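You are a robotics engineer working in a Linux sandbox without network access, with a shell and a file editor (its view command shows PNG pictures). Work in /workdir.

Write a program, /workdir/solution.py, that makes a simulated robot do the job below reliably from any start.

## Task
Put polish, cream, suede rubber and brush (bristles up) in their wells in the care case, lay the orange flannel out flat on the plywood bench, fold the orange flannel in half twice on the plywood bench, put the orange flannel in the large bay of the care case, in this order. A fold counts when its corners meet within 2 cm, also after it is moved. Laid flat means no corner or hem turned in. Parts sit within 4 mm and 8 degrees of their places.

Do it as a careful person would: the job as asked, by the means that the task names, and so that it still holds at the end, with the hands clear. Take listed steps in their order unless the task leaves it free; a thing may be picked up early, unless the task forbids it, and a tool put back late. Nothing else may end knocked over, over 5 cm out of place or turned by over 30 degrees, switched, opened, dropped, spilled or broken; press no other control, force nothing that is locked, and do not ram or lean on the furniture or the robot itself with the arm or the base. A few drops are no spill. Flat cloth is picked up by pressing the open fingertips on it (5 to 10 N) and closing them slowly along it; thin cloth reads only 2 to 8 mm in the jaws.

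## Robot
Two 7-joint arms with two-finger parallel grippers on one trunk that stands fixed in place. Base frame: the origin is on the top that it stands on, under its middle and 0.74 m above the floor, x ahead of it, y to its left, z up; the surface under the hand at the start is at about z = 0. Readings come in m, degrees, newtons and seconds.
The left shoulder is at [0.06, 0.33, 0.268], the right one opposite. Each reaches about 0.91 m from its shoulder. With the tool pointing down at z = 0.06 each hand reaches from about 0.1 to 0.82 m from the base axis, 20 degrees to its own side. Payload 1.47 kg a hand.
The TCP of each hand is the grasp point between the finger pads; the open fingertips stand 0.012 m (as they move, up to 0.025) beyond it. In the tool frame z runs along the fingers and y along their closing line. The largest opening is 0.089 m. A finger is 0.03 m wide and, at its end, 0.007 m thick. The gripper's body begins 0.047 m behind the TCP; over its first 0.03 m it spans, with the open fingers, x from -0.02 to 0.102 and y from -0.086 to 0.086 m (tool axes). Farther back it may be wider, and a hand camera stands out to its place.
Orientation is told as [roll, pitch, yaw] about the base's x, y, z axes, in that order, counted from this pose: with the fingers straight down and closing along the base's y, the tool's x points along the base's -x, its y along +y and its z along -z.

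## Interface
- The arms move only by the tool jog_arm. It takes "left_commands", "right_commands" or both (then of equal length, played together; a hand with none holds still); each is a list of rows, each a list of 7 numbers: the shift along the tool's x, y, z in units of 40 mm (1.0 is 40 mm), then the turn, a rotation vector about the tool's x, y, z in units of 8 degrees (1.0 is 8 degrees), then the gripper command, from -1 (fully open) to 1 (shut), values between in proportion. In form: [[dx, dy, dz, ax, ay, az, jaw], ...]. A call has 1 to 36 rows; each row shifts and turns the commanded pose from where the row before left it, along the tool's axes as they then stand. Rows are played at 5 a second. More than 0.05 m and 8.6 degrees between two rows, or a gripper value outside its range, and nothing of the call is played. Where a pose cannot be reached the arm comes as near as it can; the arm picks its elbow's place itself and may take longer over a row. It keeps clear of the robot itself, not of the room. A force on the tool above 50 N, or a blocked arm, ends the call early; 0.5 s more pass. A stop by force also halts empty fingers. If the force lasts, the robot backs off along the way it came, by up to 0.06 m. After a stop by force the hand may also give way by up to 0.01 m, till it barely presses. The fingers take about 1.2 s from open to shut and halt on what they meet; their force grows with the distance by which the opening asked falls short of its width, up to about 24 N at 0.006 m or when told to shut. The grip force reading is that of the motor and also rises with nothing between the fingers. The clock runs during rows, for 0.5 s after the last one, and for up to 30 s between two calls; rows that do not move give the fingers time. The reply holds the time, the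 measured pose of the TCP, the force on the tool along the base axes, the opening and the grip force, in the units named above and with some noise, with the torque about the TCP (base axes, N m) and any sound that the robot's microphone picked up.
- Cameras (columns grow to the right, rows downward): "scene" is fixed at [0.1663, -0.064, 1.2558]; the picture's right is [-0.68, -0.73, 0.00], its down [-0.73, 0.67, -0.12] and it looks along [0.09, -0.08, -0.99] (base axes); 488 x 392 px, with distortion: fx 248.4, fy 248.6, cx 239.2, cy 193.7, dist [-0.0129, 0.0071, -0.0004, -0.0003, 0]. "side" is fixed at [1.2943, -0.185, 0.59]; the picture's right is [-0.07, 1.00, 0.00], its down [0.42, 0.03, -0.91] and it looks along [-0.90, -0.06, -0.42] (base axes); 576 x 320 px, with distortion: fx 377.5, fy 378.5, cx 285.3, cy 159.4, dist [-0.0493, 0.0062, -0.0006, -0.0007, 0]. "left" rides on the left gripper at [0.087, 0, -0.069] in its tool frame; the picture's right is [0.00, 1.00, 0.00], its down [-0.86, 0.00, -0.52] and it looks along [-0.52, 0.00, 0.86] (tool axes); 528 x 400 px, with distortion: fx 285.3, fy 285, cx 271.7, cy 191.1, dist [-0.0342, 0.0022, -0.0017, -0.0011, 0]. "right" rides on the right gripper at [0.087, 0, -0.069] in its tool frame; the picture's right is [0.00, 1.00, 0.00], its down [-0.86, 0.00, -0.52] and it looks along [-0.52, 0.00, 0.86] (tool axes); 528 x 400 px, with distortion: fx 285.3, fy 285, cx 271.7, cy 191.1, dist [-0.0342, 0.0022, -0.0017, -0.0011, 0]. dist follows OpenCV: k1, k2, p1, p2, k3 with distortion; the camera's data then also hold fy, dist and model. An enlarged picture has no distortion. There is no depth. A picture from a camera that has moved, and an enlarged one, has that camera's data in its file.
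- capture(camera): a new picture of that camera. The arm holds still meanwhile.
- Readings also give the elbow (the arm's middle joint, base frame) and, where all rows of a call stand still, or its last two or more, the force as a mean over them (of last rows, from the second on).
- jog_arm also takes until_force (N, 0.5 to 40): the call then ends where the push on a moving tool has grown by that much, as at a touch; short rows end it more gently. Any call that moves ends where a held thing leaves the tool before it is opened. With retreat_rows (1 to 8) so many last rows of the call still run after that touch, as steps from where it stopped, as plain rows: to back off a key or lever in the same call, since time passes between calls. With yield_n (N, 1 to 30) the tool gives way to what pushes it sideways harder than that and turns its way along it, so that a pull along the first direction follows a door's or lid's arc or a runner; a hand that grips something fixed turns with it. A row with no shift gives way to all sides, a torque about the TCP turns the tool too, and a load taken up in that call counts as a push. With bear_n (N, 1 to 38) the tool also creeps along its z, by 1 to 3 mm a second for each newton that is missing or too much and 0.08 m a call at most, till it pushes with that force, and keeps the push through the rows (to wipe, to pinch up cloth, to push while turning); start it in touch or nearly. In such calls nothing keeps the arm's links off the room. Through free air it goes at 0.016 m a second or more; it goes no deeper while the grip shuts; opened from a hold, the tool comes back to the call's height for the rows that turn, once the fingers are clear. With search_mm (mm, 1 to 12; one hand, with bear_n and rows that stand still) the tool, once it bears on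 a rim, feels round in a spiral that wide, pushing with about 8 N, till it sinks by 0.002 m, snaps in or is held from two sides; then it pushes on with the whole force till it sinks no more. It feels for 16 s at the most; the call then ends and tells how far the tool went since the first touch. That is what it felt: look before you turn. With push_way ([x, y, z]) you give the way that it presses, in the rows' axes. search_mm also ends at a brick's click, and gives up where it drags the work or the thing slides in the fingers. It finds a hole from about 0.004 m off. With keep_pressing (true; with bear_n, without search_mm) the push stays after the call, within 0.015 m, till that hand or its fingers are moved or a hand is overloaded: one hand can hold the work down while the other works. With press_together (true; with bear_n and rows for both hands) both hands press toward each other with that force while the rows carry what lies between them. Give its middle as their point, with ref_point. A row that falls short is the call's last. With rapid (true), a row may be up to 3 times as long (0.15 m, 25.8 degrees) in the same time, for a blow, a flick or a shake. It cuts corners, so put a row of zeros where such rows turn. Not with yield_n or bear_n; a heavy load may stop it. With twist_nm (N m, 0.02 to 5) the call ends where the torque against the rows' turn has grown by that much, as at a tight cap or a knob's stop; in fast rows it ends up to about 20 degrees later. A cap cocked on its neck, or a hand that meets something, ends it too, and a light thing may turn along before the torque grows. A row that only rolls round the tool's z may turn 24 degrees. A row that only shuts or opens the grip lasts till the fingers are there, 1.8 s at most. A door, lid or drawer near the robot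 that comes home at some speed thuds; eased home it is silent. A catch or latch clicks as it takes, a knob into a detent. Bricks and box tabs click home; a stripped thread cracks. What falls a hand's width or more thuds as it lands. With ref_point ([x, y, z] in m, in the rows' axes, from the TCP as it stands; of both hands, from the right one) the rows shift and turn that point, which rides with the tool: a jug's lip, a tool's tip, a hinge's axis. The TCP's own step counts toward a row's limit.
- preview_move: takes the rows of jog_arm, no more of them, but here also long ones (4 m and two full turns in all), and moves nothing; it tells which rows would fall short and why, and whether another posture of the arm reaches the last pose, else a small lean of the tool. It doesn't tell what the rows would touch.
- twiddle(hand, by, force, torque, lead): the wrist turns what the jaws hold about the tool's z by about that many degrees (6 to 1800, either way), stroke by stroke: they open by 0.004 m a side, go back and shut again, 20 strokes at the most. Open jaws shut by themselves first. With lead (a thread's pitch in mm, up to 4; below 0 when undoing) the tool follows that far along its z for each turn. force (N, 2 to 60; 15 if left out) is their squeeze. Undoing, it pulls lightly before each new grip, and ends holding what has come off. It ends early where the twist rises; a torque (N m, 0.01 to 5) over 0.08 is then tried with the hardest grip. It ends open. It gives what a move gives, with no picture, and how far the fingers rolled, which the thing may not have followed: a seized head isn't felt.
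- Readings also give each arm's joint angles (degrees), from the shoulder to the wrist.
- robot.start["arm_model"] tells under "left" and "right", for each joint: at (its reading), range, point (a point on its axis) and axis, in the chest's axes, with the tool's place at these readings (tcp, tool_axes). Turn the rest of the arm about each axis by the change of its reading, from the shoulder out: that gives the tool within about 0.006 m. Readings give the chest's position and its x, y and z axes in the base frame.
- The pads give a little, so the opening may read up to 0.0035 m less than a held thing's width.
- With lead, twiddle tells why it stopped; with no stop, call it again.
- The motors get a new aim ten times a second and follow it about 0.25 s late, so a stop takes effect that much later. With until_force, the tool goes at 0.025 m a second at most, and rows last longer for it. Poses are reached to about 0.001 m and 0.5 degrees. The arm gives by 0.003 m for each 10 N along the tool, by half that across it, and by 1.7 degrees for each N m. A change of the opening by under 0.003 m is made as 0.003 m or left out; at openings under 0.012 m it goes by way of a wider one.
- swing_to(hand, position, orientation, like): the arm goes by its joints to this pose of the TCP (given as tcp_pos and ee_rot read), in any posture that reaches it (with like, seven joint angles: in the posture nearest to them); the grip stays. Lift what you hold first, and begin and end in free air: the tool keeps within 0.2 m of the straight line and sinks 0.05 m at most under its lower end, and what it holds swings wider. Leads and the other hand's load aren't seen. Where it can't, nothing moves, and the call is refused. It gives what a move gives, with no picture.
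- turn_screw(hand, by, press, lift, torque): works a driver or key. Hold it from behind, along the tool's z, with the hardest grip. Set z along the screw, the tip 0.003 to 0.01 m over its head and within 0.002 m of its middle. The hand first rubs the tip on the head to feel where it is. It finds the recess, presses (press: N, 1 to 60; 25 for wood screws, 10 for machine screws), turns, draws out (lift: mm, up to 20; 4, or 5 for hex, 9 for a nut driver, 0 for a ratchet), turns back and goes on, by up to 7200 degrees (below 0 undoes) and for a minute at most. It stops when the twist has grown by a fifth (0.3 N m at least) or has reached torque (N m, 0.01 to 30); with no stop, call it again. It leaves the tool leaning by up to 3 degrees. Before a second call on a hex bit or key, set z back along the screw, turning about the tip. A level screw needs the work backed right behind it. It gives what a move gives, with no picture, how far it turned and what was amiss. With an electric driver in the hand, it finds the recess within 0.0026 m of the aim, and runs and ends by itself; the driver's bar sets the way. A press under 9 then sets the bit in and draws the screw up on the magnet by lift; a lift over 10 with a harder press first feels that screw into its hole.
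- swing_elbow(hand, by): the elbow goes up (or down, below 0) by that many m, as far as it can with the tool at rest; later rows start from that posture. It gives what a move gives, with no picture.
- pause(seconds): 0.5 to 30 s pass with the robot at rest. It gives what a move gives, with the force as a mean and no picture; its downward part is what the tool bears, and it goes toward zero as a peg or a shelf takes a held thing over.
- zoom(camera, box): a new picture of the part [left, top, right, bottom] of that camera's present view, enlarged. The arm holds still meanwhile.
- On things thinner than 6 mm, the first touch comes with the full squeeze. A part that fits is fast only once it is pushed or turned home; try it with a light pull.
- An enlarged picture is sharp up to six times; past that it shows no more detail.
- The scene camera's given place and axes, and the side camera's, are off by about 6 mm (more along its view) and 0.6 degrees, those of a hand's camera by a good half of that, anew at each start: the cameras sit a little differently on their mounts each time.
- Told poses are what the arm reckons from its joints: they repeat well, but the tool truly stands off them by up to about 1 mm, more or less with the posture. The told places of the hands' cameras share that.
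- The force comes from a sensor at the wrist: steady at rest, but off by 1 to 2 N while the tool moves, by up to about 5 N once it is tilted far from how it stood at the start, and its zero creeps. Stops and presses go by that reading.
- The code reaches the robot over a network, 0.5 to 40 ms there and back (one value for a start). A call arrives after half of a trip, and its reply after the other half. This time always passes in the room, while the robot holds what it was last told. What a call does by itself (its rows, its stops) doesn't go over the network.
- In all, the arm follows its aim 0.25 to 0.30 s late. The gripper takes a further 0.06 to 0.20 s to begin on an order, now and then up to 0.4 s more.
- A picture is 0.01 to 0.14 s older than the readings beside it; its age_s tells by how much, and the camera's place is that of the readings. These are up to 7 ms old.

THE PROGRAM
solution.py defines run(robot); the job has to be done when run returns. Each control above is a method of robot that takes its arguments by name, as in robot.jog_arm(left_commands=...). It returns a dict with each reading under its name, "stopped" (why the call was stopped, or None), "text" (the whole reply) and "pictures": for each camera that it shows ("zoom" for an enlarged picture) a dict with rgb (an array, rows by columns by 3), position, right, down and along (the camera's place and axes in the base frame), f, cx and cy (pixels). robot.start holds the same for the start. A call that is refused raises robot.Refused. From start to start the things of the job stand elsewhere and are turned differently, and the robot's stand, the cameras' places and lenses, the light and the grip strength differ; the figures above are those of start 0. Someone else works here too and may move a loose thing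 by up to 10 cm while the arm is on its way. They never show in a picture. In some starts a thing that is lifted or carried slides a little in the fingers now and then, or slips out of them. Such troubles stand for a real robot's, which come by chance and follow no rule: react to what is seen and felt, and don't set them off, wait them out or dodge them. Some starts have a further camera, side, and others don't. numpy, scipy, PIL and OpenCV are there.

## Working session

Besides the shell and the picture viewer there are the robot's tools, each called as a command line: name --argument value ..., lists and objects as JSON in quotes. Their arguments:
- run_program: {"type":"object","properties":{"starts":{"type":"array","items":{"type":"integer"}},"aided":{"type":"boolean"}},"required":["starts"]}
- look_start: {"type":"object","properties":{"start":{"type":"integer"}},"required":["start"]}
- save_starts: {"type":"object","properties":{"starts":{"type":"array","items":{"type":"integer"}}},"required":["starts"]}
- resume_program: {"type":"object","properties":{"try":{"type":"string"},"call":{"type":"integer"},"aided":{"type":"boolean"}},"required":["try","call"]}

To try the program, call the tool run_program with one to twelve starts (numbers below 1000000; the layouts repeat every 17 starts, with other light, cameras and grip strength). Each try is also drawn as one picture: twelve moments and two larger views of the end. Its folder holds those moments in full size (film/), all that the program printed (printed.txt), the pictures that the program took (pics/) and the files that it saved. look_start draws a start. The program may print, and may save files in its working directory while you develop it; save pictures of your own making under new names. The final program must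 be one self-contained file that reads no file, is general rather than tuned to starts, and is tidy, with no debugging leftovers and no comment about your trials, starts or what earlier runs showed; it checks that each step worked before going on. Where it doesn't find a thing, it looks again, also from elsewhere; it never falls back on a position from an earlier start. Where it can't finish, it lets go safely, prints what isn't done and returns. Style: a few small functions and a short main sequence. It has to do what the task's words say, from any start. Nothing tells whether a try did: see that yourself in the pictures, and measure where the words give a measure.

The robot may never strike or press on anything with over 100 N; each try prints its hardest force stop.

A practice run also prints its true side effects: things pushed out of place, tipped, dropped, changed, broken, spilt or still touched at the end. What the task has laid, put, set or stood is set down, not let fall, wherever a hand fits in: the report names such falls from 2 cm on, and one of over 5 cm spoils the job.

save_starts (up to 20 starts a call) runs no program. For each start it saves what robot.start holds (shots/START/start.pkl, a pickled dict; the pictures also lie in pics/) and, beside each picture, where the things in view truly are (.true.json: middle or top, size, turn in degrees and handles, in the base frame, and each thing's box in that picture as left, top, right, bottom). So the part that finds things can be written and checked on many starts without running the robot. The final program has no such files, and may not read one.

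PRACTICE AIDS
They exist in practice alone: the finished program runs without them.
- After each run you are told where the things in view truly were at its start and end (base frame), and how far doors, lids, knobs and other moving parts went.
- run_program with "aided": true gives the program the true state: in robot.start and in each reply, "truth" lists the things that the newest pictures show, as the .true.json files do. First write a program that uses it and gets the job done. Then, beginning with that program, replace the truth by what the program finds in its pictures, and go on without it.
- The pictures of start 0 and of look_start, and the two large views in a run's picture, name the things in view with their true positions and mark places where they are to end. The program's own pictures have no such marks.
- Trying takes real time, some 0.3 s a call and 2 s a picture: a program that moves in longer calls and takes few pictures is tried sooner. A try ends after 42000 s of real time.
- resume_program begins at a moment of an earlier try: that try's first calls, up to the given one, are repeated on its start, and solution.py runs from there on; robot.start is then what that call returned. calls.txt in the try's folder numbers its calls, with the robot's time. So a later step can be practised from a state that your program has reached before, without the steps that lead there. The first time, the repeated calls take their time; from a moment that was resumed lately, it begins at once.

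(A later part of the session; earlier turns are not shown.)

```bash
cd /workdir; ls; wc -l src/*.py; cp -r src bak/src_078; cat src/p6.py
```

```text
bak
dev
pics
runs
shots
solution.py
src
start0
  307 src/p1.py
  112 src/p2.py
  282 src/p3.py
  239 src/p4.py
  142 src/p5.py
  466 src/p6.py
 1548 total
# ---------------------------------------------------------------- holding the flannel

EMPTY = 0.0007  # the most that the jaws read with nothing in them
PLEAT = 0.00185  # the least that they read with a sound pleat
PINCH, WIDER = 0.034, 0.011  # the opening for a pinch, and how much more it is at each further try
FLAP, MARGIN = 0.03, 0.017  # how far a pinch lies from the hem and from the side
HEM_SPAN, WIDEST_SPAN = FLANNEL - 2 * MARGIN - 0.005, 0.29


def touching(point, yaw, jaw=0, lean=0, toward=0):
    """The pose with the lowest edge of the fingertips at a point."""
    p = pose(point, yaw, jaw, lean, toward)
    tool = axes(p)
    return shifted(p, tool[:, 0] * np.clip(0.06 * tool[2, 0], -0.011, 0.011) - tool[:, 2] * tip_length(jaw))


def with_finger_still(p, jaw, way):
    """The jaws open to this width by moving only the finger that lies toward `way`."""
    line = axes(p)[:, 1]
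    return with_jaw(shifted(p, line * np.sign(line @ way) * (jaw - p[6]) / 2), jaw)


def raised(p, by):
    return shifted(p, by * UP)


def held_at(hand, point, yaw):
    """The shut fingertips at a point, leaning as far as the arm needs to reach it."""
    out, high = (point - [0.06, 0.33 * SIDE[hand], 0]) * [1, 1, 0], min(1, point[2] / 0.25)
    beyond = norm(out) - np.clip(norm(out), 0.25 + 0.14 * high, 0.66 - 0.16 * high)
    return touching(point, yaw, 0, np.clip(190 * beyond, -40, 40), bearing(out))


def pinches(hand, point, line, jaw):
    """Yields (cost, pose) of the ways to stand both fingertips on a point, to shut along this bearing."""
    for yaw, lean in itertools.product(wrist_yaws(hand, line + 90), (0, 12, -12, 24, -24)):
        p = touching(point, yaw, jaw, lean, yaw)
        if room({hand: p}) > 0:
            yield 0.0006 * abs(lean), p


def go(arms, way, least=EMPTY, **options):
    """A move that has to go through with the flannel still in the jaws that held it."""
    if not arms.move(way, **options) or any(arms.width(hand) < least for hand in arms.holding):
        raise Mishap


def begin(arms, options):
    """Takes the hands to the start of the roomiest of their (cost, way) options. Returns those ways, or None."""
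    choices = [[(cost, way, arm) for cost, way in options[hand] if (arm := swept(hand, way, 1))[1] > -0.008]
               for hand in options]
    plans = [(min(0.02, room_of(bodies)), sum(costs), dict(zip(options, ways)))
             for costs, ways, bodies in (zip(*choice) for choice in itertools.product(*choices))]
    for _, _, ways in sorted((plan for plan in plans if plan[0] > -0.005), key=lambda plan: plan[1] - plan[0])[:5]:
        if (way_room(ways, 6) > -0.008 and arms.travel({hand: way[0] for hand, way in ways.items()})
                and arms.can_go({hand: way[1:] for hand, way in ways.items()})):
            return ways
    return None


def press(arms, poses, force):
    """Brings the fingertips down till they stand on the cloth."""
    arms.move({hand: raised(p, 0.014) for hand, p in poses.items()}, step=0.012, until_force=6)
    for _ in range(8):
        arms.move({hand: arms.at[hand] for hand in poses}, rest=5, bear_n=force)
        if all(arms.force(hand)[2] > 0.7 * force for hand in poses):
            break


def squeeze(arms, hands, jaws, force):
    """Takes the jaws through these openings while the fingertips bear on the cloth."""
    arms.move({hand: [with_jaw(arms.at[hand], jaw) for jaw in jaws] for hand in hands}, bear_n=force)


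def pinch(arms, poses, tries):
    """Presses the open fingertips on the cloth, shuts them slowly along it and lifts the pleat."""
    press(arms, poses, 6)
    empty = list(poses)
    for opening in PINCH + WIDER * np.arange(tries):
        squeeze(arms, empty, [opening, *np.arange(opening, 0.006, -0.006), 0, 0, 0], 8)
        empty = [hand for hand in empty if arms.width(hand) < PLEAT]
        if not empty:
            arms.holding |= set(poses)
            return go(arms, {hand: raised(arms.at[hand], 0.035) for hand in poses}, PLEAT, step=0.01, rest=2)
        squeeze(arms, empty, np.linspace(0, opening + WIDER, 8), 5)
    arms.move({hand: with_jaw(arms.at[hand], max(PINCH, arms.at[hand][6])) for hand in poses}, rest=2)
    arms.move({hand: raised(arms.at[hand], 0.05) for hand in poses}, step=0.015)
    raise Mishap


def pin(arms, way):
    """Stands the shut fingers on the cloth, leaning toward this bearing so that only the rear one presses."""
    arms.move({hand: touching(fingertips(arms.at[hand]), arms.at[hand][3], 0, 12, way) for hand in arms.holding})
    arms.move({hand: arms.at[hand] for hand in arms.holding}, rest=3, bear_n=4)


def unpin(arms, way):
    """Opens the front fingers, which lets the cloth spring out, and lifts off."""
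    hands = sorted(arms.holding)
    arms.holding.clear()
    jaws = [0, 0.01, 0.02, 0.03, 0.04]
    arms.move({hand: [with_finger_still(arms.at[hand], jaw, heading(way)) for jaw in jaws] for hand in hands},
              rest=5, bear_n=4)
    arms.move({hand: raised(arms.at[hand], 0.05) for hand in hands}, step=0.015)


def let_go(arms):
    """Lowers whatever the hands hold till they touch down, and opens them there."""
    hands, wider = sorted(arms.holding), np.array([0.01, 0.02, 0.03, 0.035])
    arms.holding.clear()
    if hands:
        arms.move({hand: raised(arms.at[hand], 0.03 - arms.at[hand][2]) for hand in hands}, step=0.005, until_force=5)
        arms.move({hand: [with_jaw(arms.at[hand], jaw) for jaw in arms.width(hand) + wider] for hand in hands}, rest=2)
        arms.move({hand: raised(arms.at[hand], 0.05) for hand in hands}, step=0.015)


def drag(arms, moves, lines, jaw, spin=0):
    """Presses fingertips lightly on the flannel and slides it, each from a point to another. False if out of reach."""
    ways = begin(arms, {hand: [
        (3 * cost + 0.00002 * abs(abs(p[3]) - 180), [raised(p, 0.08), p, p + np.r_[end - start, spin, 0, 0, 0]])
        for line in lines for cost, p in pinches(hand, start, line, jaw) if not (cost and spin)]
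        for hand, (start, end) in moves.items()})
    if ways:
        press(arms, {hand: way[1] for hand, way in ways.items()}, 4)
        arms.move({hand: np.r_[way[2][:2], arms.at[hand][2], way[2][3:]] for hand, way in ways.items()},
                  step=0.01, rest=2, bear_n=4)
        go(arms, {hand: raised(arms.at[hand], 0.04) for hand in ways}, step=0.015)
    return bool(ways)


def hem_way(middle, span, yaws, steps):
    """The ways of hands that carry a hem of this span through (ahead, height) steps from a point."""
    return {hand: [held_at(hand, middle + [x, SIDE[hand] * span / 2, z], yaw) for x, z in steps]
            for hand, yaw in yaws.items()}


def lift_way(start, end, half, twist):
    """A hand's way up, bowed so that the line to the other hand (2 * half at the end) keeps its length as it turns."""
    return [shifted(start + part * (end - start),
                    turn((1 - part) * twist * UP) @ half - part * half - (1 - part) * turn(twist * UP) @ half)
            for part in (0.25, 0.5, 0.75, 1)]


def stretch(arms, span, most):
    """Draws the hands apart till the cloth between them is taut, or up to this span. Returns their distance."""
    slack = arms.force("right")[1] - arms.force("left")[1]
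    while span < most:
        go(arms, {hand: shifted(arms.at[hand], [0, 0.003 * SIDE[hand], 0]) for hand in SIDE}, rest=2)
        if arms.force("right")[1] - arms.force("left")[1] > slack + 2.5:
            break
        span += 0.006
    return span


def hang_up(arms, spots, middle, steps, neat):
    """Pinches two spots, turns them to face ahead and holds the flannel taut between them at the first step.

    Returns the span and the hands' yaws, or None if a step is out of reach.
    """
    apart, most = spots["left"].at - spots["right"].at, HEM_SPAN if neat else WIDEST_SPAN
    span = min(most + 0.01, norm(apart) - 0.001)

    def way_from(hand, p):
        slack, taut, wide = (hem_way(middle, length, {hand: p[3] - spots[hand].into}, steps)[hand]
                             for length in (span, min(most, span + 0.012), HEM_SPAN))
        half, twist = span / 2 * heading(90 * SIDE[hand]), wrap(bearing(apart) - 90)
        return [raised(p, 0.08), p, *lift_way(with_jaw(raised(p, 0.035), 0), slack[0], half, twist), *taut, *wide[::-1]]

    ways = begin(arms, {hand: [
        (cost + 0.0002 * abs(askew), way_from(hand, p)) for askew in ([0] if neat else [0, 45, -45, 90])
        for cost, p in pinches(hand, spot.at, spot.into + askew, PINCH)] for hand, spot in spots.items()})
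    if not ways:
        return None
    pinch(arms, {hand: way[1] for hand, way in ways.items()}, 2 if neat else 3)
    go(arms, {hand: way[2:6] for hand, way in ways.items()}, step=0.025, rest=3)
    return stretch(arms, span, most), {hand: way[-1][3] for hand, way in ways.items()}


# ---------------------------------------------------------------- laying the flannel flat

INWARD = [(0.03, 0.36), (FRONT + 0.06, 0.35), (FRONT + 0.06, 0.1), (FRONT, 0.06), (-0.1, 0.04), (-0.165, 0.008)]
OUTWARD = [(-0.06, 0.325), (-0.125, 0.285), (-0.13, 0.268), (-0.04, 0.232), (0.02, 0.195), (0.08, 0.14), (0.12, 0.075),
           (FRONT + 0.005, 0.025), (FRONT + 0.022, 0.004)]
TRAIL = [(0, -0.1, 0.33), (0, -0.13, 0.3), (0, 0, 0.22), (0, 0.1, 0.12), (0, 0.16, 0.04)]
WHOLE_HEM = 0.28  # the least distance of two corners that have a straight hem between them
SHORT_HEM = 0.225  # the least that is left of it when a side hem is turned in
ONE_HEM_IN = 0.9  # the share of the flannel's area that shows after a good draw


def is_free(point, site):
    """Whether a pinch here has the bare bench under it."""
    x, y, _ = point - site.place
    return x < FRONT - 0.02 and -0.162 < y < 0.23 and (point - site.edge) @ heading(OUT) < -0.02


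def bulge(flannel, a, b):
    """How far the flannel stands out beyond the line through two tips, on its lesser side."""
    sides = (flannel.outline - a.at) @ heading(bearing(a.at - b.at) + 90)
    return min(sides.max(), -sides.min())


def is_far_hem(flannel, a, b):
    """Whether two tips are surely the ends of a whole hem that lies straight along the flannel's far side."""
    return (WHOLE_HEM < norm(a.at - b.at) < FLANNEL + 0.01 and max(a.doubt, b.doubt) < 7
            and min(a.at[0], b.at[0]) > flannel.middle[0] and bulge(flannel, a, b) < 0.012)


def pair_doubt(flannel, a, b):
    """Small for two clear corners at one side of the flannel, best the far side, which was drawn out last."""
    apart = a.at - b.at
    return (np.log((1 + a.doubt) * (1 + b.doubt)) + 40 * bulge(flannel, a, b) - 10 * (a.at[0] + b.at[0])
            + 3 * (norm(apart) > FLANNEL + 0.01) + 5 * (norm(apart) < SHORT_HEM and flannel.share > 0.4)
            + abs(wrap(bearing(apart) - 90)) / 120)


def tip_pairs(flannel, chance):
    """The tips for the left and the right hand, the most promising first. A little chance keeps it from going round."""
    pairs = [(a, b) for a, b in itertools.permutations([*flannel.tips[:6], Tip(corner_of(flannel, 0), 180, 15)], 2)
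             if norm(a.at - b.at) > 0.135 and abs(wrap(bearing(a.at - b.at) - 90)) < 115]
    return sorted(pairs, key=lambda pair: pair_doubt(flannel, *pair) + chance.normal(0, 0.5))


def hem_spots(tips, insets):
    """The places for two pinches, so far (along, from) the hem between these tips, with the way to face ahead."""
    spots = {}
    skew = bearing([norm(tips[0].at - tips[1].at) - insets[0][0] - insets[1][0], insets[0][1] - insets[1][1]])
    for hand, tip, other, (along, inward) in zip(SIDE, tips, tips[::-1], insets):
        aside = 45 * np.sign(wrap(bearing(other.at - tip.at) - tip.into))
        at = tip.at + along * heading(tip.into + aside) + inward * heading(tip.into - aside)
        spots[hand] = Tip(at, wrap(tip.into + aside + 90 * SIDE[hand] + skew))
    return spots


def rough_spots(flannel, tips, chance):
    """The same for any two tips. If a side hem seems turned in, they go askew, so that the untidier side hangs low."""
    length = norm(tips[0].at - tips[1].at)
    if not SHORT_HEM < length < 0.268:
        return hem_spots(tips, [(0.026, FLAP)] * 2)
    insets = [(0.026, np.interp(length, [SHORT_HEM, 0.25], [0.12, 0.085])), (0.095, FLAP)]
    more_right = sum(np.log1p(tip.doubt) * np.sign(norm(tip.at - tips[0].at) - norm(tip.at - tips[1].at))
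                     for tip in flannel.tips)
    return hem_spots(tips, insets if more_right > chance.normal(0, 0.7) else insets[::-1])


def trail_way(hand, site, yaw):
    return [held_at(hand, point, yaw) for point in site.place + TRAIL]


def bring_in(arms, site):
    """The hand that still has the flannel draws it on to the free place, where it can't slide off the bench."""
    hand = max(SIDE, key=arms.width)
    arms.holding = {hand}
    arms.move({other: with_jaw(arms.at[other], PINCH) for other in SIDE if other != hand})
    arms.travel({})
    arms.move({hand: trail_way(hand, site, arms.at[hand][3])}, step=0.02)


def spread(arms, site, spots, final):
    """Lifts the flannel by two spots, draws it over the bench and lets go. False if the spots can't be taken.

    It is drawn in over the bench's front edge, which smooths out whatever hangs down. The final spread goes
    outward and lets the hem go just beyond that edge, so that the pleats drop out of it.
    """
    steps, middle = (OUTWARD, site.place) if final else (INWARD, site.place + [0, 0.015, 0])
    hung = all(is_free(spot.at, site) for spot in spots.values()) and hang_up(arms, spots, middle, steps, final)
    if not hung:
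        return False
    if not arms.move(hem_way(middle, *hung, steps[1:-1]), step=0.018) or min(map(arms.width, SIDE)) < EMPTY:
        arms.move(hem_way(middle, *hung, steps[:1]), step=0.02)
        bring_in(arms, site)
        raise Mishap
    go(arms, hem_way(middle, *hung, steps[-2:]), step=0.01)
    arms.holding.clear()
    onward = unit([steps[-1][0], 0, 0])
    ways = {hand: [with_finger_still(arms.at[hand], jaw, onward) for jaw in (0.01, 0.02, 0.03, 0.04, 0.04)]
            for hand in SIDE}
    arms.move({hand: way + [shifted(way[-1], 0.012 * onward + z * UP) for z in (0.02, 0.07)]
               for hand, way in ways.items()}, step=0.015)
    return True


def draw_back(arms, site):
    """Pulls the flannel by its near hem off the bench's front edge."""
    flannel = find_flannel(arms, site.case, site.place + [0.05, 0, 0])
    ends = np.array([[np.percentile(flannel.outline[:, 0], 8), flannel.middle[1], 0], site.place - [FRONT, 0, 0]])
    for inside in (0.03, 0.055, 0.085):
        if drag(arms, {hand: ends + [inside, 0.085 * side, 0] for hand, side in SIDE.items()}, [0, 90], 0.01):
            break


def trail(arms, site, flannel):
    """Takes a flannel that offers no two tips up with one hand, and draws it out across the free place."""
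    spots = [tip.at + FLAP * heading(tip.into) for tip in flannel.tips[:3]]
    for at, hand in itertools.product([*(at for at in spots if is_free(at, site)), flannel.middle], SIDE):
        ways = begin(arms, {hand: [
            (cost, [raised(p, 0.08), p, raised(p, 0.2), *trail_way(hand, site, p[3])])
            for line in (0, 90) for cost, p in pinches(hand, at, flannel.yaw + line, PINCH)]})
        if ways:
            pinch(arms, {hand: ways[hand][1]}, 3)
            go(arms, {hand: ways[hand][2:]}, step=0.02)
            return let_go(arms)


def flatten(arms, site, flannel, chance):
    """One try at laying the flannel flat."""
    pairs = tip_pairs(flannel, chance)
    hems = [pair for pair in pairs if abs(flannel.share - ONE_HEM_IN) < 0.05 and is_far_hem(flannel, *pair)]
    if any(spread(arms, site, hem_spots(pair, [(MARGIN, FLAP)] * 2), True) for pair in hems):
        draw_back(arms, site)
    elif not any(spread(arms, site, rough_spots(flannel, pair, chance), False) for pair in pairs):
        trail(arms, site, flannel)


# ---------------------------------------------------------------- folding the flannel

HALF = (FLANNEL - PINCH) / 2  # what hangs below a pinch on the middle line
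LAY = [(-0.08, HALF + 0.03), (-0.08, HALF + 0.008), (-0.01, HALF - 0.025), (0.045, HALF - 0.07), (0.09, 0.025),
       (0.12, 0.008)]
OVERHANG, CLEAR = 0.024, 0.004  # of the cloth's hem and of the lower fingertip, beyond the bench's edge
LOOSE_SIDE = 0.015  # from the middle of the strip's end toward its loose corners
CREEP = 0.001  # by which the upper half slides on as it is let go
FROM_BELOW = [(0.035, 0.1, 0.06), (0.035, -0.032, 0.06), (0, -0.032, 0.06), (0, -0.012, 0.045), (0, 0.002, 0.03),
              (0, 0.005, 0.009), (0, 0.005, 0)]  # out, height, opening
FLIP = np.array([(0.03, 0.025, 45), (0.2, 0.075, 25), (0.5, 0.115, 0), (0.75, 0.08, -20), (0.94, 0.032, -15),
                 (1, 0.011, 0)])  # part of the way, height, lean


def fold_once(arms, site, flannel):
    """Lifts the flannel by its middle line, so that its halves hang together, and draws them down on to the bench."""
    (x, y, yaw), _ = rectangle(flannel.outline)
    yaw, reach = wrap(yaw, 90), FLANNEL / 2 - MARGIN
    spots = {hand: Tip([x, y, 0] + reach * heading(yaw + 90 * side), yaw) for hand, side in SIDE.items()}
    hung = hang_up(arms, spots, site.place, LAY, True)
    if not hung:
        raise Mishap
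    go(arms, hem_way(site.place, *hung, LAY[1:]), step=0.01, rest=2)
    pin(arms, 0)
    unpin(arms, 0)


def slide_to_edge(arms, site, flannel, folds, way):
    """Slides the flannel till the side that faces this way juts over the cut corner. Returns it and the far side."""
    for _ in range(5):
        if not has_shape(flannel, folds, True):
            break
        way += wrap(flannel.yaw - way, 90)
        hem, far = end_of(flannel, way), end_of(flannel, way + 180)
        droop = max(0, FLANNEL / folds + 0.003 - norm(hem.at - far.at))
        hem, aim = hem._replace(at=hem.at + droop * heading(way)), site.edge + OVERHANG * heading(OUT)
        off, spin = (hem.at - aim) @ turn(OUT * UP), wrap(OUT - hem.into)
        if (np.abs(off[:2]) < [0.0035, 0.008]).all() and abs(spin) < 3.5:
            return hem, far
        goal = aim - turn(spin * UP) @ (hem.at - flannel.middle) - 0.025 * (abs(spin) > 90) * heading(OUT)
        if not drag(arms, {"left": (flannel.middle, goal)}, [flannel.yaw, flannel.yaw + 90], 0.07, spin):
            break
        flannel, way = find_flannel(arms, site.case, goal), OUT
    raise Mishap


def grip_faces(arms, site, hem, least):
    """Brings one finger up from below the jutting hem and shuts the other on it. Returns how deep it holds it."""
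    out, depth = heading(hem.into), (hem.at - site.edge) @ heading(OUT) - CLEAR
    shut = touching(hem.at - depth * out, hem.into + 90, 0, 50, hem.into + 180)
    way = [with_finger_still(shifted(shut, beyond * out + z * UP), jaw, UP) for beyond, z, jaw in FROM_BELOW]
    if not (arms.travel({"left": way[0]}) and arms.can_go({"left": way[1:]})):
        raise Mishap
    go(arms, {"left": way[1]}, step=0.02)
    go(arms, {"left": way[2]}, step=0.012, rest=2)
    go(arms, {"left": way[3:]}, step=0.006, rest=5)
    if arms.width("left") < least:
        arms.move({"left": way[-2::-1]}, step=0.012)
        raise Mishap
    arms.holding.add("left")
    return depth


def fold_again(arms, site, flannel):
    """Grips one end of the strip at the bench's cut corner and turns it over on to the other end."""
    hem, far = slide_to_edge(arms, site, flannel, 1, OUT + wrap(flannel.yaw - OUT, 180))
    hem, far = (Tip(end.at + LOOSE_SIDE * heading(end.into + way), end.into) for end, way in ((hem, 90), (far, -90)))
    depth = grip_faces(arms, site, hem, 0.0019)
    start, end = hem.at - depth * heading(hem.into), far.at - (depth + CREEP) * heading(far.into)
    facing = [hem.into + part * wrap(far.into + 180 - hem.into) for part in FLIP[:, 0]]
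    go(arms, {"left": [touching(start + part * (end - start) + z * UP, way + 90, 0, lean, way + 180)
                       for (part, z, lean), way in zip(FLIP, facing)]}, step=0.012, rest=2)
    pin(arms, far.into)
    unpin(arms, far.into)


def upright(point, yaw):
    """The left hand's shut fingertips at a point, leaning no more than its arm needs: a lean lets the corners droop."""
    poses = [touching(point, yaw, 0, lean, yaw + 90) for lean in range(0, 40, 2)]
    return next((p for p in poses if room({"left": p}) > 0.01), poses[-1])


def put_in_bay(arms, site, flannel):
    """Grips the four hems at the bench's cut corner, carries the flannel over and lays it in the large bay."""
    as_folded = norm(flannel.middle - site.edge) > 0.14  # then its hems still face away from the corner
    hem, far = slide_to_edge(arms, site, flannel, 2, OUT + 180 * as_folded)
    depth = grip_faces(arms, site, hem, 0.0036)
    case = find_case(arms, site.case, ["right"])
    arms.travel({})
    body, onward = norm(hem.at - far.at) - depth, heading(case[2] + 90)
    end = in_case(case, BAY, CASE_FLOOR) + ((body - depth) / 2 - 0.006) * onward
    way = [touching(hem.at - (depth + back) * heading(OUT) + z * UP, OUT + 90, 0, lean, OUT + 180)
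           for back, z, lean in ((0.005, 0.03, 35), (0.04, 0.1, 10), (0.08, 0.19, 0))]
    way += [upright(end + y * onward + z * UP, case[2] + 180) for y, z in (
        (0.05, body + 0.07), (0.016 - body, body + 0.05), (-0.006 - body, body + 0.015),
        (0.023 - body, body - 0.015), (-0.03, 0.04), (0, 0.012))]
    go(arms, {"left": way[:3]}, step=0.012)
    go(arms, {"left": way[3:6]}, step=0.015, rest=4)
    go(arms, {"left": way[6:]}, step=0.01, rest=2, until_force=10)
    arms.holding.clear()
    arms.move({"left": [with_finger_still(way[-1], jaw, -onward) for jaw in (0.01, 0.02, 0.03)]}, rest=2)
    arms.move({"left": [shifted(arms.at["left"], y * onward + z * UP) for y, z in ((0.02, 0.004), (0.026, 0.055))]},
              step=0.008)


def is_packed(flannel, case):
    """Whether the flannel lies in the large bay, still folded, with no corner sticking out."""
    local = (flannel.outline - in_case(case, BAY, 0)) @ turn(case[2] * UP)
    return np.abs(local[:, :2]).max() < 0.105 and has_shape(flannel, 2) and flannel.dent < 0.01


def folds_seen(flannel, case, before):
    """How often the flannel on the bench is folded: once more than before, or still as often. None if it is untidy."""
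    if on_case(flannel.outline, case).mean() > 0.1:
        return None
    states = [(0, False)] if before is None else [(min(before + 1, 2), False), (before, before > 0)]
    return next((folds for folds, jutting in states if has_shape(flannel, folds, jutting)), None)


def pack_flannel(arms, case):
    """Lays the flannel flat, folds it twice and puts it in the bay, looking at it after each step."""
    site, folds = find_site(arms, case), None
    guess, chance = site.place, np.random.default_rng(0)
    for _ in range(36):
        if folds == 2:
            site = site._replace(case=find_case(arms, site.case))
        flannel = find_flannel(arms, site.case, guess)
        if folds == 2 and is_packed(flannel, site.case):
            return
        folds = folds_seen(flannel, site.case, folds)
        try:
            if folds is None:
                guess = site.place
                flatten(arms, site, flannel, chance)
            else:
                guess = [site.place + [0.06, 0, 0], site.edge - 0.19 * heading(OUT), in_case(site.case, BAY, 0)][folds]
                [fold_once, fold_again, put_in_bay][folds](arms, site, flannel)
        except Mishap:
            let_go(arms)
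    missing = ["laid flat", "folded once", "folded twice", "in the large bay"][0 if folds is None else folds + 1]
    raise Unfinished(f"the flannel is not {missing}")


# ---------------------------------------------------------------- the job

def run(robot):
    arms = Arms(robot)
    try:
        pack_flannel(arms, pack_parts(arms))
    except (Unfinished, robot.Refused) as reason:
        let_go(arms)
        print(f"Not finished: {reason}. The later steps are not done either.")
    arms.travel({})
```

```bash
cd /workdir; cat src/p1.py src/p2.py
```

```text
"""Packs the boot-care case: the four parts into their wells, then the flannel is laid flat,
folded twice and put in the large bay.

A pose is [x, y, z, yaw, lean about x, lean about y, jaw opening] in metres and degrees.
Its yaw is not wrapped, so it also tells how far the wrist is wound.
"""
import itertools
from collections import namedtuple

import cv2
import numpy as np
from scipy import ndimage
from scipy.optimize import least_squares
from scipy.spatial.transform import Rotation

SIDE = {"left": 1, "right": -1}
OPEN = 0.0887
UP = np.array([0.0, 0.0, 1.0])
FINGERS_DOWN = np.diag([-1.0, 1.0, -1.0])


class Unfinished(Exception):
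    """A step could not be done."""


class Mishap(Exception):
    """A move or a grip went wrong; the step can be tried again."""


# ---------------------------------------------------------------- geometry

def norm(v):
    return np.linalg.norm(v, axis=-1)


def unit(v):
    return np.asarray(v, float) / np.maximum(norm(v), 1e-12)[..., None]


def heading(degrees):
    a = np.radians(degrees)
    return np.stack([np.cos(a), np.sin(a), 0 * a], -1)


def bearing(v):
    return np.degrees(np.arctan2(v[1], v[0]))


def wrap(angle, period=360):
    return (angle + period / 2) % period - period / 2


def turn(vector):
    """Rotation matrix of a rotation vector in degrees."""
    return cv2.Rodrigues(np.radians(np.array(vector, float)))[0]


def pose(xyz, yaw, jaw=OPEN, lean=0, toward=0):
    """The fingers point `lean` degrees off the vertical, toward that bearing."""
    return np.array([*xyz, yaw, *(lean * heading(toward - 90))[:2], jaw], float)


def axes(p):
    return turn([p[4], p[5], 0]) @ turn(p[3] * UP) @ FINGERS_DOWN


def pose_of(xyz, tool, jaw):
    hinge = np.cross(-UP, tool[:, 2])
    lean = unit(hinge) * np.degrees(np.arctan2(norm(hinge), -tool[2, 2]))
    return np.array([*xyz, bearing(turn(-lean) @ -tool[:, 0]), *lean[:2], jaw])


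def shifted(p, by):
    return np.r_[p[:3] + by, p[3:]]


def drawn_back(p, by):
    return shifted(p, -by * axes(p)[:, 2])


def with_jaw(p, jaw):
    return np.r_[p[:6], jaw]


def tip_length(jaw):
    """How far the fingertips stand beyond the TCP."""
    return np.interp(jaw, [0, .018, .036, .053, .071, OPEN], [.0248, .0256, .0249, .0226, .0189, .0124])


def fingertips(p):
    return p[:3] + axes(p)[:, 2] * tip_length(p[6])


# ---------------------------------------------------------------- room for the arms

UPPER_ARM, FOREARM = 0.2977, 0.3512
JOINT_LIMITS = np.array([[-120, -38, -175, 10, -150, 12, -168], [120, 110, 175, 176, 150, 170, 168]])  # off the wall
HAND_BALLS = np.array([
    [0, 0, .005, .022], [0, .035, -.04, .035], [0, -.035, -.04, .035], [0, .015, -.09, .045],
    [0, -.015, -.09, .045], [.091, 0, -.083, .024], [.055, 0, -.11, .015], [-.04, 0, -.103, .028],
    [0, 0, -.15, .045], [0, 0, -.2, .045], [0, 0, -.255, .058]])
POST_BALLS = np.array([[x, y, z, radius]
                       for x, y, radius, top in ((.06, .33, .06, .3), (.06, -.33, .06, .3), (0, 0, .055, .7))
                       for z in np.arange(.02, top, .04)])


def posture(hand, p):
    """The joint angles for a pose with the elbow straight up, and the places of wrist, elbow and shoulder."""
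    side, tool = SIDE[hand], axes(p)
    shoulder, along = np.array([0.06, 0.33 * side, 0.268]), tool[:, 2]
    heel = p[:3] - 0.247 * along
    forearm = unit((heel - shoulder) * [1, 1, 0]) - 0.5 * UP
    for _ in range(5):
        out = unit(forearm - forearm @ along * along)
        wrist = heel - 0.076 * out
        span, u = norm(wrist - shoulder), unit(wrist - shoulder)
        v = unit(UP - u[2] * u)
        foot = np.clip((UPPER_ARM**2 + span**2 - FOREARM**2) / (2 * span), -UPPER_ARM, UPPER_ARM)
        upper = foot * u + np.sqrt(UPPER_ARM**2 - foot**2) * v
        line = unit(wrist - shoulder - upper)
        forearm = unit(line + 0.226 * (line @ v * u - line @ u * v))
    outward, across = heading(bearing(u)), heading(bearing(u) + 90)
    guess = p[3] - bearing(heel - shoulder) - 180 * side
    joints = [-side * bearing(u), bearing([upper[2], upper @ outward]) - 10.2, 0,
              22.95 + np.degrees(np.arccos(np.clip(unit(upper) @ line, -1, 1))),
              side * bearing([along @ np.cross(across, forearm), -along @ across]),
              np.degrees(np.arccos(forearm @ along)), side * (guess + wrap(bearing(out @ tool) - guess))]
    return np.array(joints), wrist, shoulder + upper, shoulder


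def gap(a, b):
    a, b = a[..., :, None, :], b[..., None, :, :]
    return (norm(a[..., :3] - b[..., :3]) - a[..., 3] - b[..., 3]).min()


def arm_balls(hand, p):
    """Balls (x, y, z, radius) that cover hand and arm, and their margin to the joint limits, posts and bench."""
    joints, wrist, elbow, shoulder = posture(hand, p)
    arm = np.r_[np.linspace(wrist, elbow, 5), np.linspace(elbow, shoulder, 4)[1:]]
    balls = np.r_[np.c_[p[:3] + HAND_BALLS[:, :3] @ axes(p).T, HAND_BALLS[:, 3]], np.c_[arm, [0.06] * 7 + [0.125]]]
    slack = min((joints - JOINT_LIMITS[0]).min(), (JOINT_LIMITS[1] - joints).min())
    return balls, min(0.002 * slack, 0.642 - norm(wrist - shoulder), gap(balls[:-6], POST_BALLS),
                      (balls[3:, 2] - balls[3:, 3]).min())


def swept(hand, poses, parts):
    """The same along the straight lines between these poses."""
    path = [p for a, b in zip(poses, poses[1:]) for p in np.linspace(a, b, parts + 1)[1:]]
    balls, margins = zip(*(arm_balls(hand, p) for p in path))
    return np.array(balls), min(margins)


def room_of(bodies):
    """The smallest margin (m) of one or two arms, also to each other."""
    balls, margins = zip(*bodies)
    return min([*margins, *itertools.starmap(gap, itertools.combinations(balls, 2))])


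def room(poses):
    return room_of(itertools.starmap(arm_balls, poses.items()))


def way_room(way, parts=3):
    return room_of(swept(hand, poses, parts) for hand, poses in way.items())


def wrist_yaws(hand, yaw, period=180):
    """The yaws a whole number of periods from this one that the wrist may have."""
    first = (SIDE[hand] * yaw + 60) % period - 60
    return SIDE[hand] * np.arange(first, 400, period)


# ---------------------------------------------------------------- the arms

PARK = {"left": pose([0.42, 0.48, 0.22], 180), "right": pose([0.27, -0.69, 0.2], -220)}
AHEAD = {hand: pose([0.5, 0.33 * side, 0.28], 180 * side) for hand, side in SIDE.items()}
TRAVEL_HEIGHT = 0.135


def lifted(p):
    return shifted(p, UP * max(0, TRAVEL_HEIGHT - p[2]))


def row(a, b):
    """The jog_arm row from pose a to pose b."""
    tool = axes(a)
    spin = Rotation.from_matrix(tool.T @ axes(b)).as_rotvec(degrees=True)
    return np.r_[tool.T @ (b[:3] - a[:3]) / 0.04, spin / 8, np.clip(1 - 2 * b[6] / OPEN, -1, 1)].tolist()


def commands(hands, path):
    """The rows of each hand along a path of (step, hand, pose)."""
    return {hand + "_commands": [row(a, b) for a, b in zip(path[:, i], path[1:, i])] for i, hand in enumerate(hands)}


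class Arms:
    """Moves the hands through absolute poses and takes their cameras' pictures."""

    def __init__(self, robot):
        self.robot, self.last, self.at, self.holding = robot, robot.start, {}, set()
        self.mount = {hand: np.zeros(6) for hand in SIDE}
        self.cast = {hand: np.zeros(3) for hand in SIDE}
        for hand in SIDE:
            self.at[hand] = self.measured(hand, min(OPEN, self.width(hand)))

    def measured(self, hand, jaw):
        tool = Rotation.from_euler("xyz", self.last[hand + "_ee_rot"], degrees=True).as_matrix()
        p = pose_of(self.last[hand + "_tcp_pos"], tool @ FINGERS_DOWN, jaw)
        p[3] += 360 * SIDE[hand] * round((self.last[hand + "_joint angles"][6] - posture(hand, p)[0][6]) / 360)
        return p

    def width(self, hand):
        return self.last[hand + "_grip_width"]

    def force(self, hand):
        return np.array(self.last[hand + "_ft_force"])

    def path(self, way, step, degrees):
        """Both hands' poses in even steps from where they are through the poses of the way."""
        path = [np.array([self.at[hand] for hand in way])]
        for goal in np.stack([np.atleast_2d(poses) for poses in way.values()], 1):
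            change = goal - path[-1]
            count = np.ceil(max(norm(change[:, :3]).max() / step, norm(change[:, 3:6]).max() / degrees, 1))
            path += list(np.linspace(path[-1], goal, int(count) + 1)[1:])
        return path

    def can_go(self, way):
        """Whether the robot itself finds every pose of the way in reach."""
        try:
            return "every row is in reach" in self.robot.preview_move(**commands(way, np.array(self.path(way, 1, 50))))
        except self.robot.Refused:
            return False

    def move(self, way, step=0.04, rest=0, **options):
        """Goes straight through the poses given for each hand. False if the robot stopped early or fell short."""
        path = self.path(way, step, 7.5)
        path = np.array(path + [path[-1]] * rest)
        for first in range(0, len(path) - 1, 36):
            piece = path[first:first + 37]
            self.last = self.robot.jog_arm(**commands(way, piece), **options)
            stopped = self.last["stopped"]
            if stopped:
                break
        aims = dict(zip(way, piece[-1]))
        if not (stopped or options) and self.shortfall(aims) > 0.003:
            self.last = self.robot.pause(seconds=1.0)
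        for hand, aim in aims.items():
            self.at[hand] = self.measured(hand, aim[6])
        return not stopped and (bool(options) or self.shortfall(aims) < 0.025)

    def shortfall(self, aims):
        return max(norm(aim[:3] - self.last[hand + "_tcp_pos"]) for hand, aim in aims.items())

    def feel(self, hand, force, radius_mm):
        """Bears down on a rim and feels round for the hole."""
        p = self.at[hand]
        self.last = self.robot.jog_arm(**{hand + "_commands": [row(p, p)] * 3}, bear_n=force, search_mm=radius_mm,
                                       push_way=(-axes(p)[2]).tolist())
        self.at[hand] = self.measured(hand, p[6])

    def is_at(self, hand, p):
        return norm((self.at[hand] - p)[:3]) < 0.008 and norm((self.at[hand] - p)[3:6]) < 5

    def swing(self, hand, p):
        """Takes a hand through free air to a pose, with the elbow up. False if it does not get there."""
        if not self.is_at(hand, p):
            angles = Rotation.from_matrix(axes(p) @ FINGERS_DOWN).as_euler("xyz", degrees=True)
            try:
                self.last = self.robot.swing_to(hand=hand, position=p[:3].tolist(), orientation=angles.tolist(),
                                                like=posture(hand, p)[0].tolist())
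            except self.robot.Refused:
                return False
            self.at[hand] = self.measured(hand, self.at[hand][6])
        return self.is_at(hand, p)

    def park(self, hand):
        return self.swing(hand, PARK[hand]) or self.swing(hand, AHEAD[hand]) and self.swing(hand, PARK[hand])

    def travel(self, goals):
        """Takes hands up, across and down to these poses; an idle hand parks. False if they can't get there."""
        free = [hand for hand in SIDE if hand not in self.holding]
        low = {hand: lifted(self.at[hand]) for hand in free if self.at[hand][2] < TRAVEL_HEIGHT - 0.01}
        if low and not self.move(low):
            return False
        for parked in [[hand for hand in free if hand not in goals]] + [free] * (len(goals) == 2):
            if all(map(self.park, parked)) and all(self.swing(hand, lifted(p)) for hand, p in goals.items()):
                rest = {hand: p for hand, p in goals.items() if p[2] < TRAVEL_HEIGHT or p[6] != self.at[hand][6]}
                return not rest or self.can_go(rest) and self.move(rest)
        return False

    def picture(self, hand, at=None, half=0.1):
        """A picture from a hand's camera, enlarged to `half` metres round the point `at` if given."""
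        if at is None:
            picture = self.robot.capture(camera=hand)["pictures"][hand]
        else:
            tool, whole = axes(self.at[hand]), self.robot.start["pictures"].get(hand)
            whole = whole or self.picture(hand)
            seen = (at - eye(self.at[hand])) @ tool @ EYE_AXES
            middle = whole["f"] * seen[:2] / seen[2] + [whole["cx"], whole["cy"]]
            size = np.array(whole["rgb"].shape[1::-1])
            reach = size / 2 * min(1, whole["f"] * half / seen[2] / (size[1] / 2))
            middle = np.clip(middle, reach, size - reach)
            box = np.r_[middle - reach, middle + reach].round().astype(int).tolist()
            picture = self.robot.zoom(camera=hand, box=box)["pictures"]["zoom"]
        return dict(remounted(picture, self.mount[hand]), cast=self.cast[hand])


# ---------------------------------------------------------------- cameras

EYE = np.array([0.087, 0, -0.069])
EYE_AXES = np.array([[0, -0.857, -0.515], [1, 0, 0], [0, -0.515, 0.857]])


def eye(p):
    return p[:3] + axes(p) @ EYE


def remounted(picture, error):
    """The picture with its camera shifted (m) and turned (degrees) along its own axes."""
    frame = np.c_[picture["right"], picture["down"], picture["along"]]
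    right, down, along = (frame @ turn(error[3:])).T
    return dict(picture, position=picture["position"] + frame @ error[:3], right=right, down=down, along=along)


def lens(picture):
    matrix = [[picture["f"], 0, picture["cx"]], [0, picture.get("fy", picture["f"]), picture["cy"]], [0, 0, 1]]
    return np.array(matrix, float), np.array(picture.get("dist", np.zeros(5)), float)


def project(picture, points):
    matrix, (k1, k2, p1, p2, k3) = lens(picture)
    offset = points - picture["position"]
    depth = np.maximum(offset @ picture["along"], 1e-3)
    x, y = offset @ picture["right"] / depth, offset @ picture["down"] / depth
    r = np.minimum(x * x + y * y, 2.5)
    bent = [x * k + 2 * p1 * x * y + p2 * (r + 2 * x * x), y * k + p1 * (r + 2 * y * y) + 2 * p2 * x * y]
    return np.stack(bent, -1) * np.diag(matrix)[:2] + matrix[:2, 2]


def on_plane(picture, pixels, z):
    """Where the rays through these pixels meet the level plane at height z."""
    pixels = np.asarray(pixels, float)
    flat = cv2.undistortPoints(pixels.reshape(-1, 1, 2), *lens(picture)).reshape(pixels.shape)
    rays = flat[..., :1] * picture["right"] + flat[..., 1:] * picture["down"] + picture["along"]
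    return picture["position"] + rays * (z - picture["position"][2]) / np.minimum(rays[..., 2:], -1e-3)


def colours(picture, blur=1.2):
    """Per pixel: log(red/green), log(green/blue) and log(green), less the camera's colour cast."""
    logs = np.log(cv2.GaussianBlur(picture["rgb"].astype("f4"), (0, 0), blur) + 4)
    red, green, blue = np.moveaxis(logs, -1, 0)
    return np.stack([red - green, green - blue, green]) - picture["cast"][:, None, None].astype("f4")


def from_above(picture, middle, half, pitch):
    """The picture as a map of the level square round `middle`, and each map pixel's place."""
    steps = np.arange(-half, half, pitch)
    places = middle + np.dstack([*np.meshgrid(steps, steps), np.zeros((len(steps),) * 2)])
    pixels = project(picture, places).astype("f4")
    return dict(picture, rgb=cv2.remap(picture["rgb"], pixels, None, cv2.INTER_LINEAR)), places


def smoothed(mask, close, clear):
    """The mask without gaps narrower than `close` pixels and specks narrower than `clear`."""
    for operation, size in ((cv2.MORPH_CLOSE, close), (cv2.MORPH_OPEN, clear)):
        disc = cv2.getStructuringElement(cv2.MORPH_ELLIPSE, (int(size) | 1,) * 2)
        mask = cv2.morphologyEx(mask.astype("u1"), operation, disc)
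    return mask > 0


def blobs(mask, least=30):
    """The mask's connected pieces, largest first."""
    labels, count = ndimage.label(mask)
    sizes = np.bincount(labels.ravel(), minlength=count + 1)[1:]
    return [labels == i + 1 for i in np.argsort(-sizes)[:8] if sizes[i] >= least]


def border(mask):
    """The outer edge of a mask's largest piece as an index, in order round it."""
    contours, _ = cv2.findContours(mask.astype("u1"), cv2.RETR_EXTERNAL, cv2.CHAIN_APPROX_NONE)
    return tuple(max(contours, key=len)[:, 0, ::-1].T)


def rectangle(points):
    """The rectangle that best fits an outline: (x, y, yaw of the long side) and its two sides."""
    def misfit(box):
        local = (points[:, :2] * 1000 - box[:2]) @ turn(box[2] * UP)[:2, :2]
        return (np.abs(local) - box[3:] / 2).max(1)

    centre, size, yaw = cv2.minAreaRect(points[:, :2].astype("f4") * 1000)
    x, y, yaw, *size = least_squares(misfit, np.r_[centre, yaw, size], loss="cauchy").x
    return np.array([x / 1000, y / 1000, wrap(yaw + 90 * (size[0] < size[1]), 180)]), np.sort(size)[::-1] / 1000


def view_pose(at, yaw, height, slant):
    """The camera looks at a point from this height, `slant` degrees off the vertical."""
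    p = pose([0, 0, 0], yaw, OPEN, 20 - slant, yaw + 180)
    sight = heading(yaw) * np.tan(np.radians(slant)) - UP
    return shifted(p, at - sight * height - axes(p) @ EYE)


def views(arms, at, height, half=None, hands=SIDE, slants=(-28, -15, 15, 28)):
    """Yields pictures of a point from one handy place after another, each well apart from the last."""
    options = [(hand, view_pose(at, yaw, height, slant))
               for hand in hands for yaw in wrist_yaws(hand, 0, 20) for slant in slants]
    others = {**PARK, **{hand: arms.at[hand] for hand in arms.holding}}
    options = [(min(0.04, room({**others, hand: p})), hand, p) for hand, p in options if hand not in arms.holding]
    options = [(margin + 0.2 * min(0, SIDE[hand] * p[1] + 0.08), hand, p) for margin, hand, p in options if margin > 0]
    while options:
        _, hand, p = max(options, key=lambda o: o[0] - 0.02 * norm((o[2] - arms.at[o[1]])[:3])
                         - 0.00005 * norm((o[2] - arms.at[o[1]])[3:6]))
        if arms.travel({hand: p}):
            yield arms.picture(hand, at if half else None, half)
            options = [o for o in options if norm(eye(o[2]) - eye(p)) > 0.45 * height]
        else:
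            options = [o for o in options if o[1] != hand or norm((o[2] - p)[:3]) > 0.05 or abs(o[2][3] - p[3]) > 45]
```

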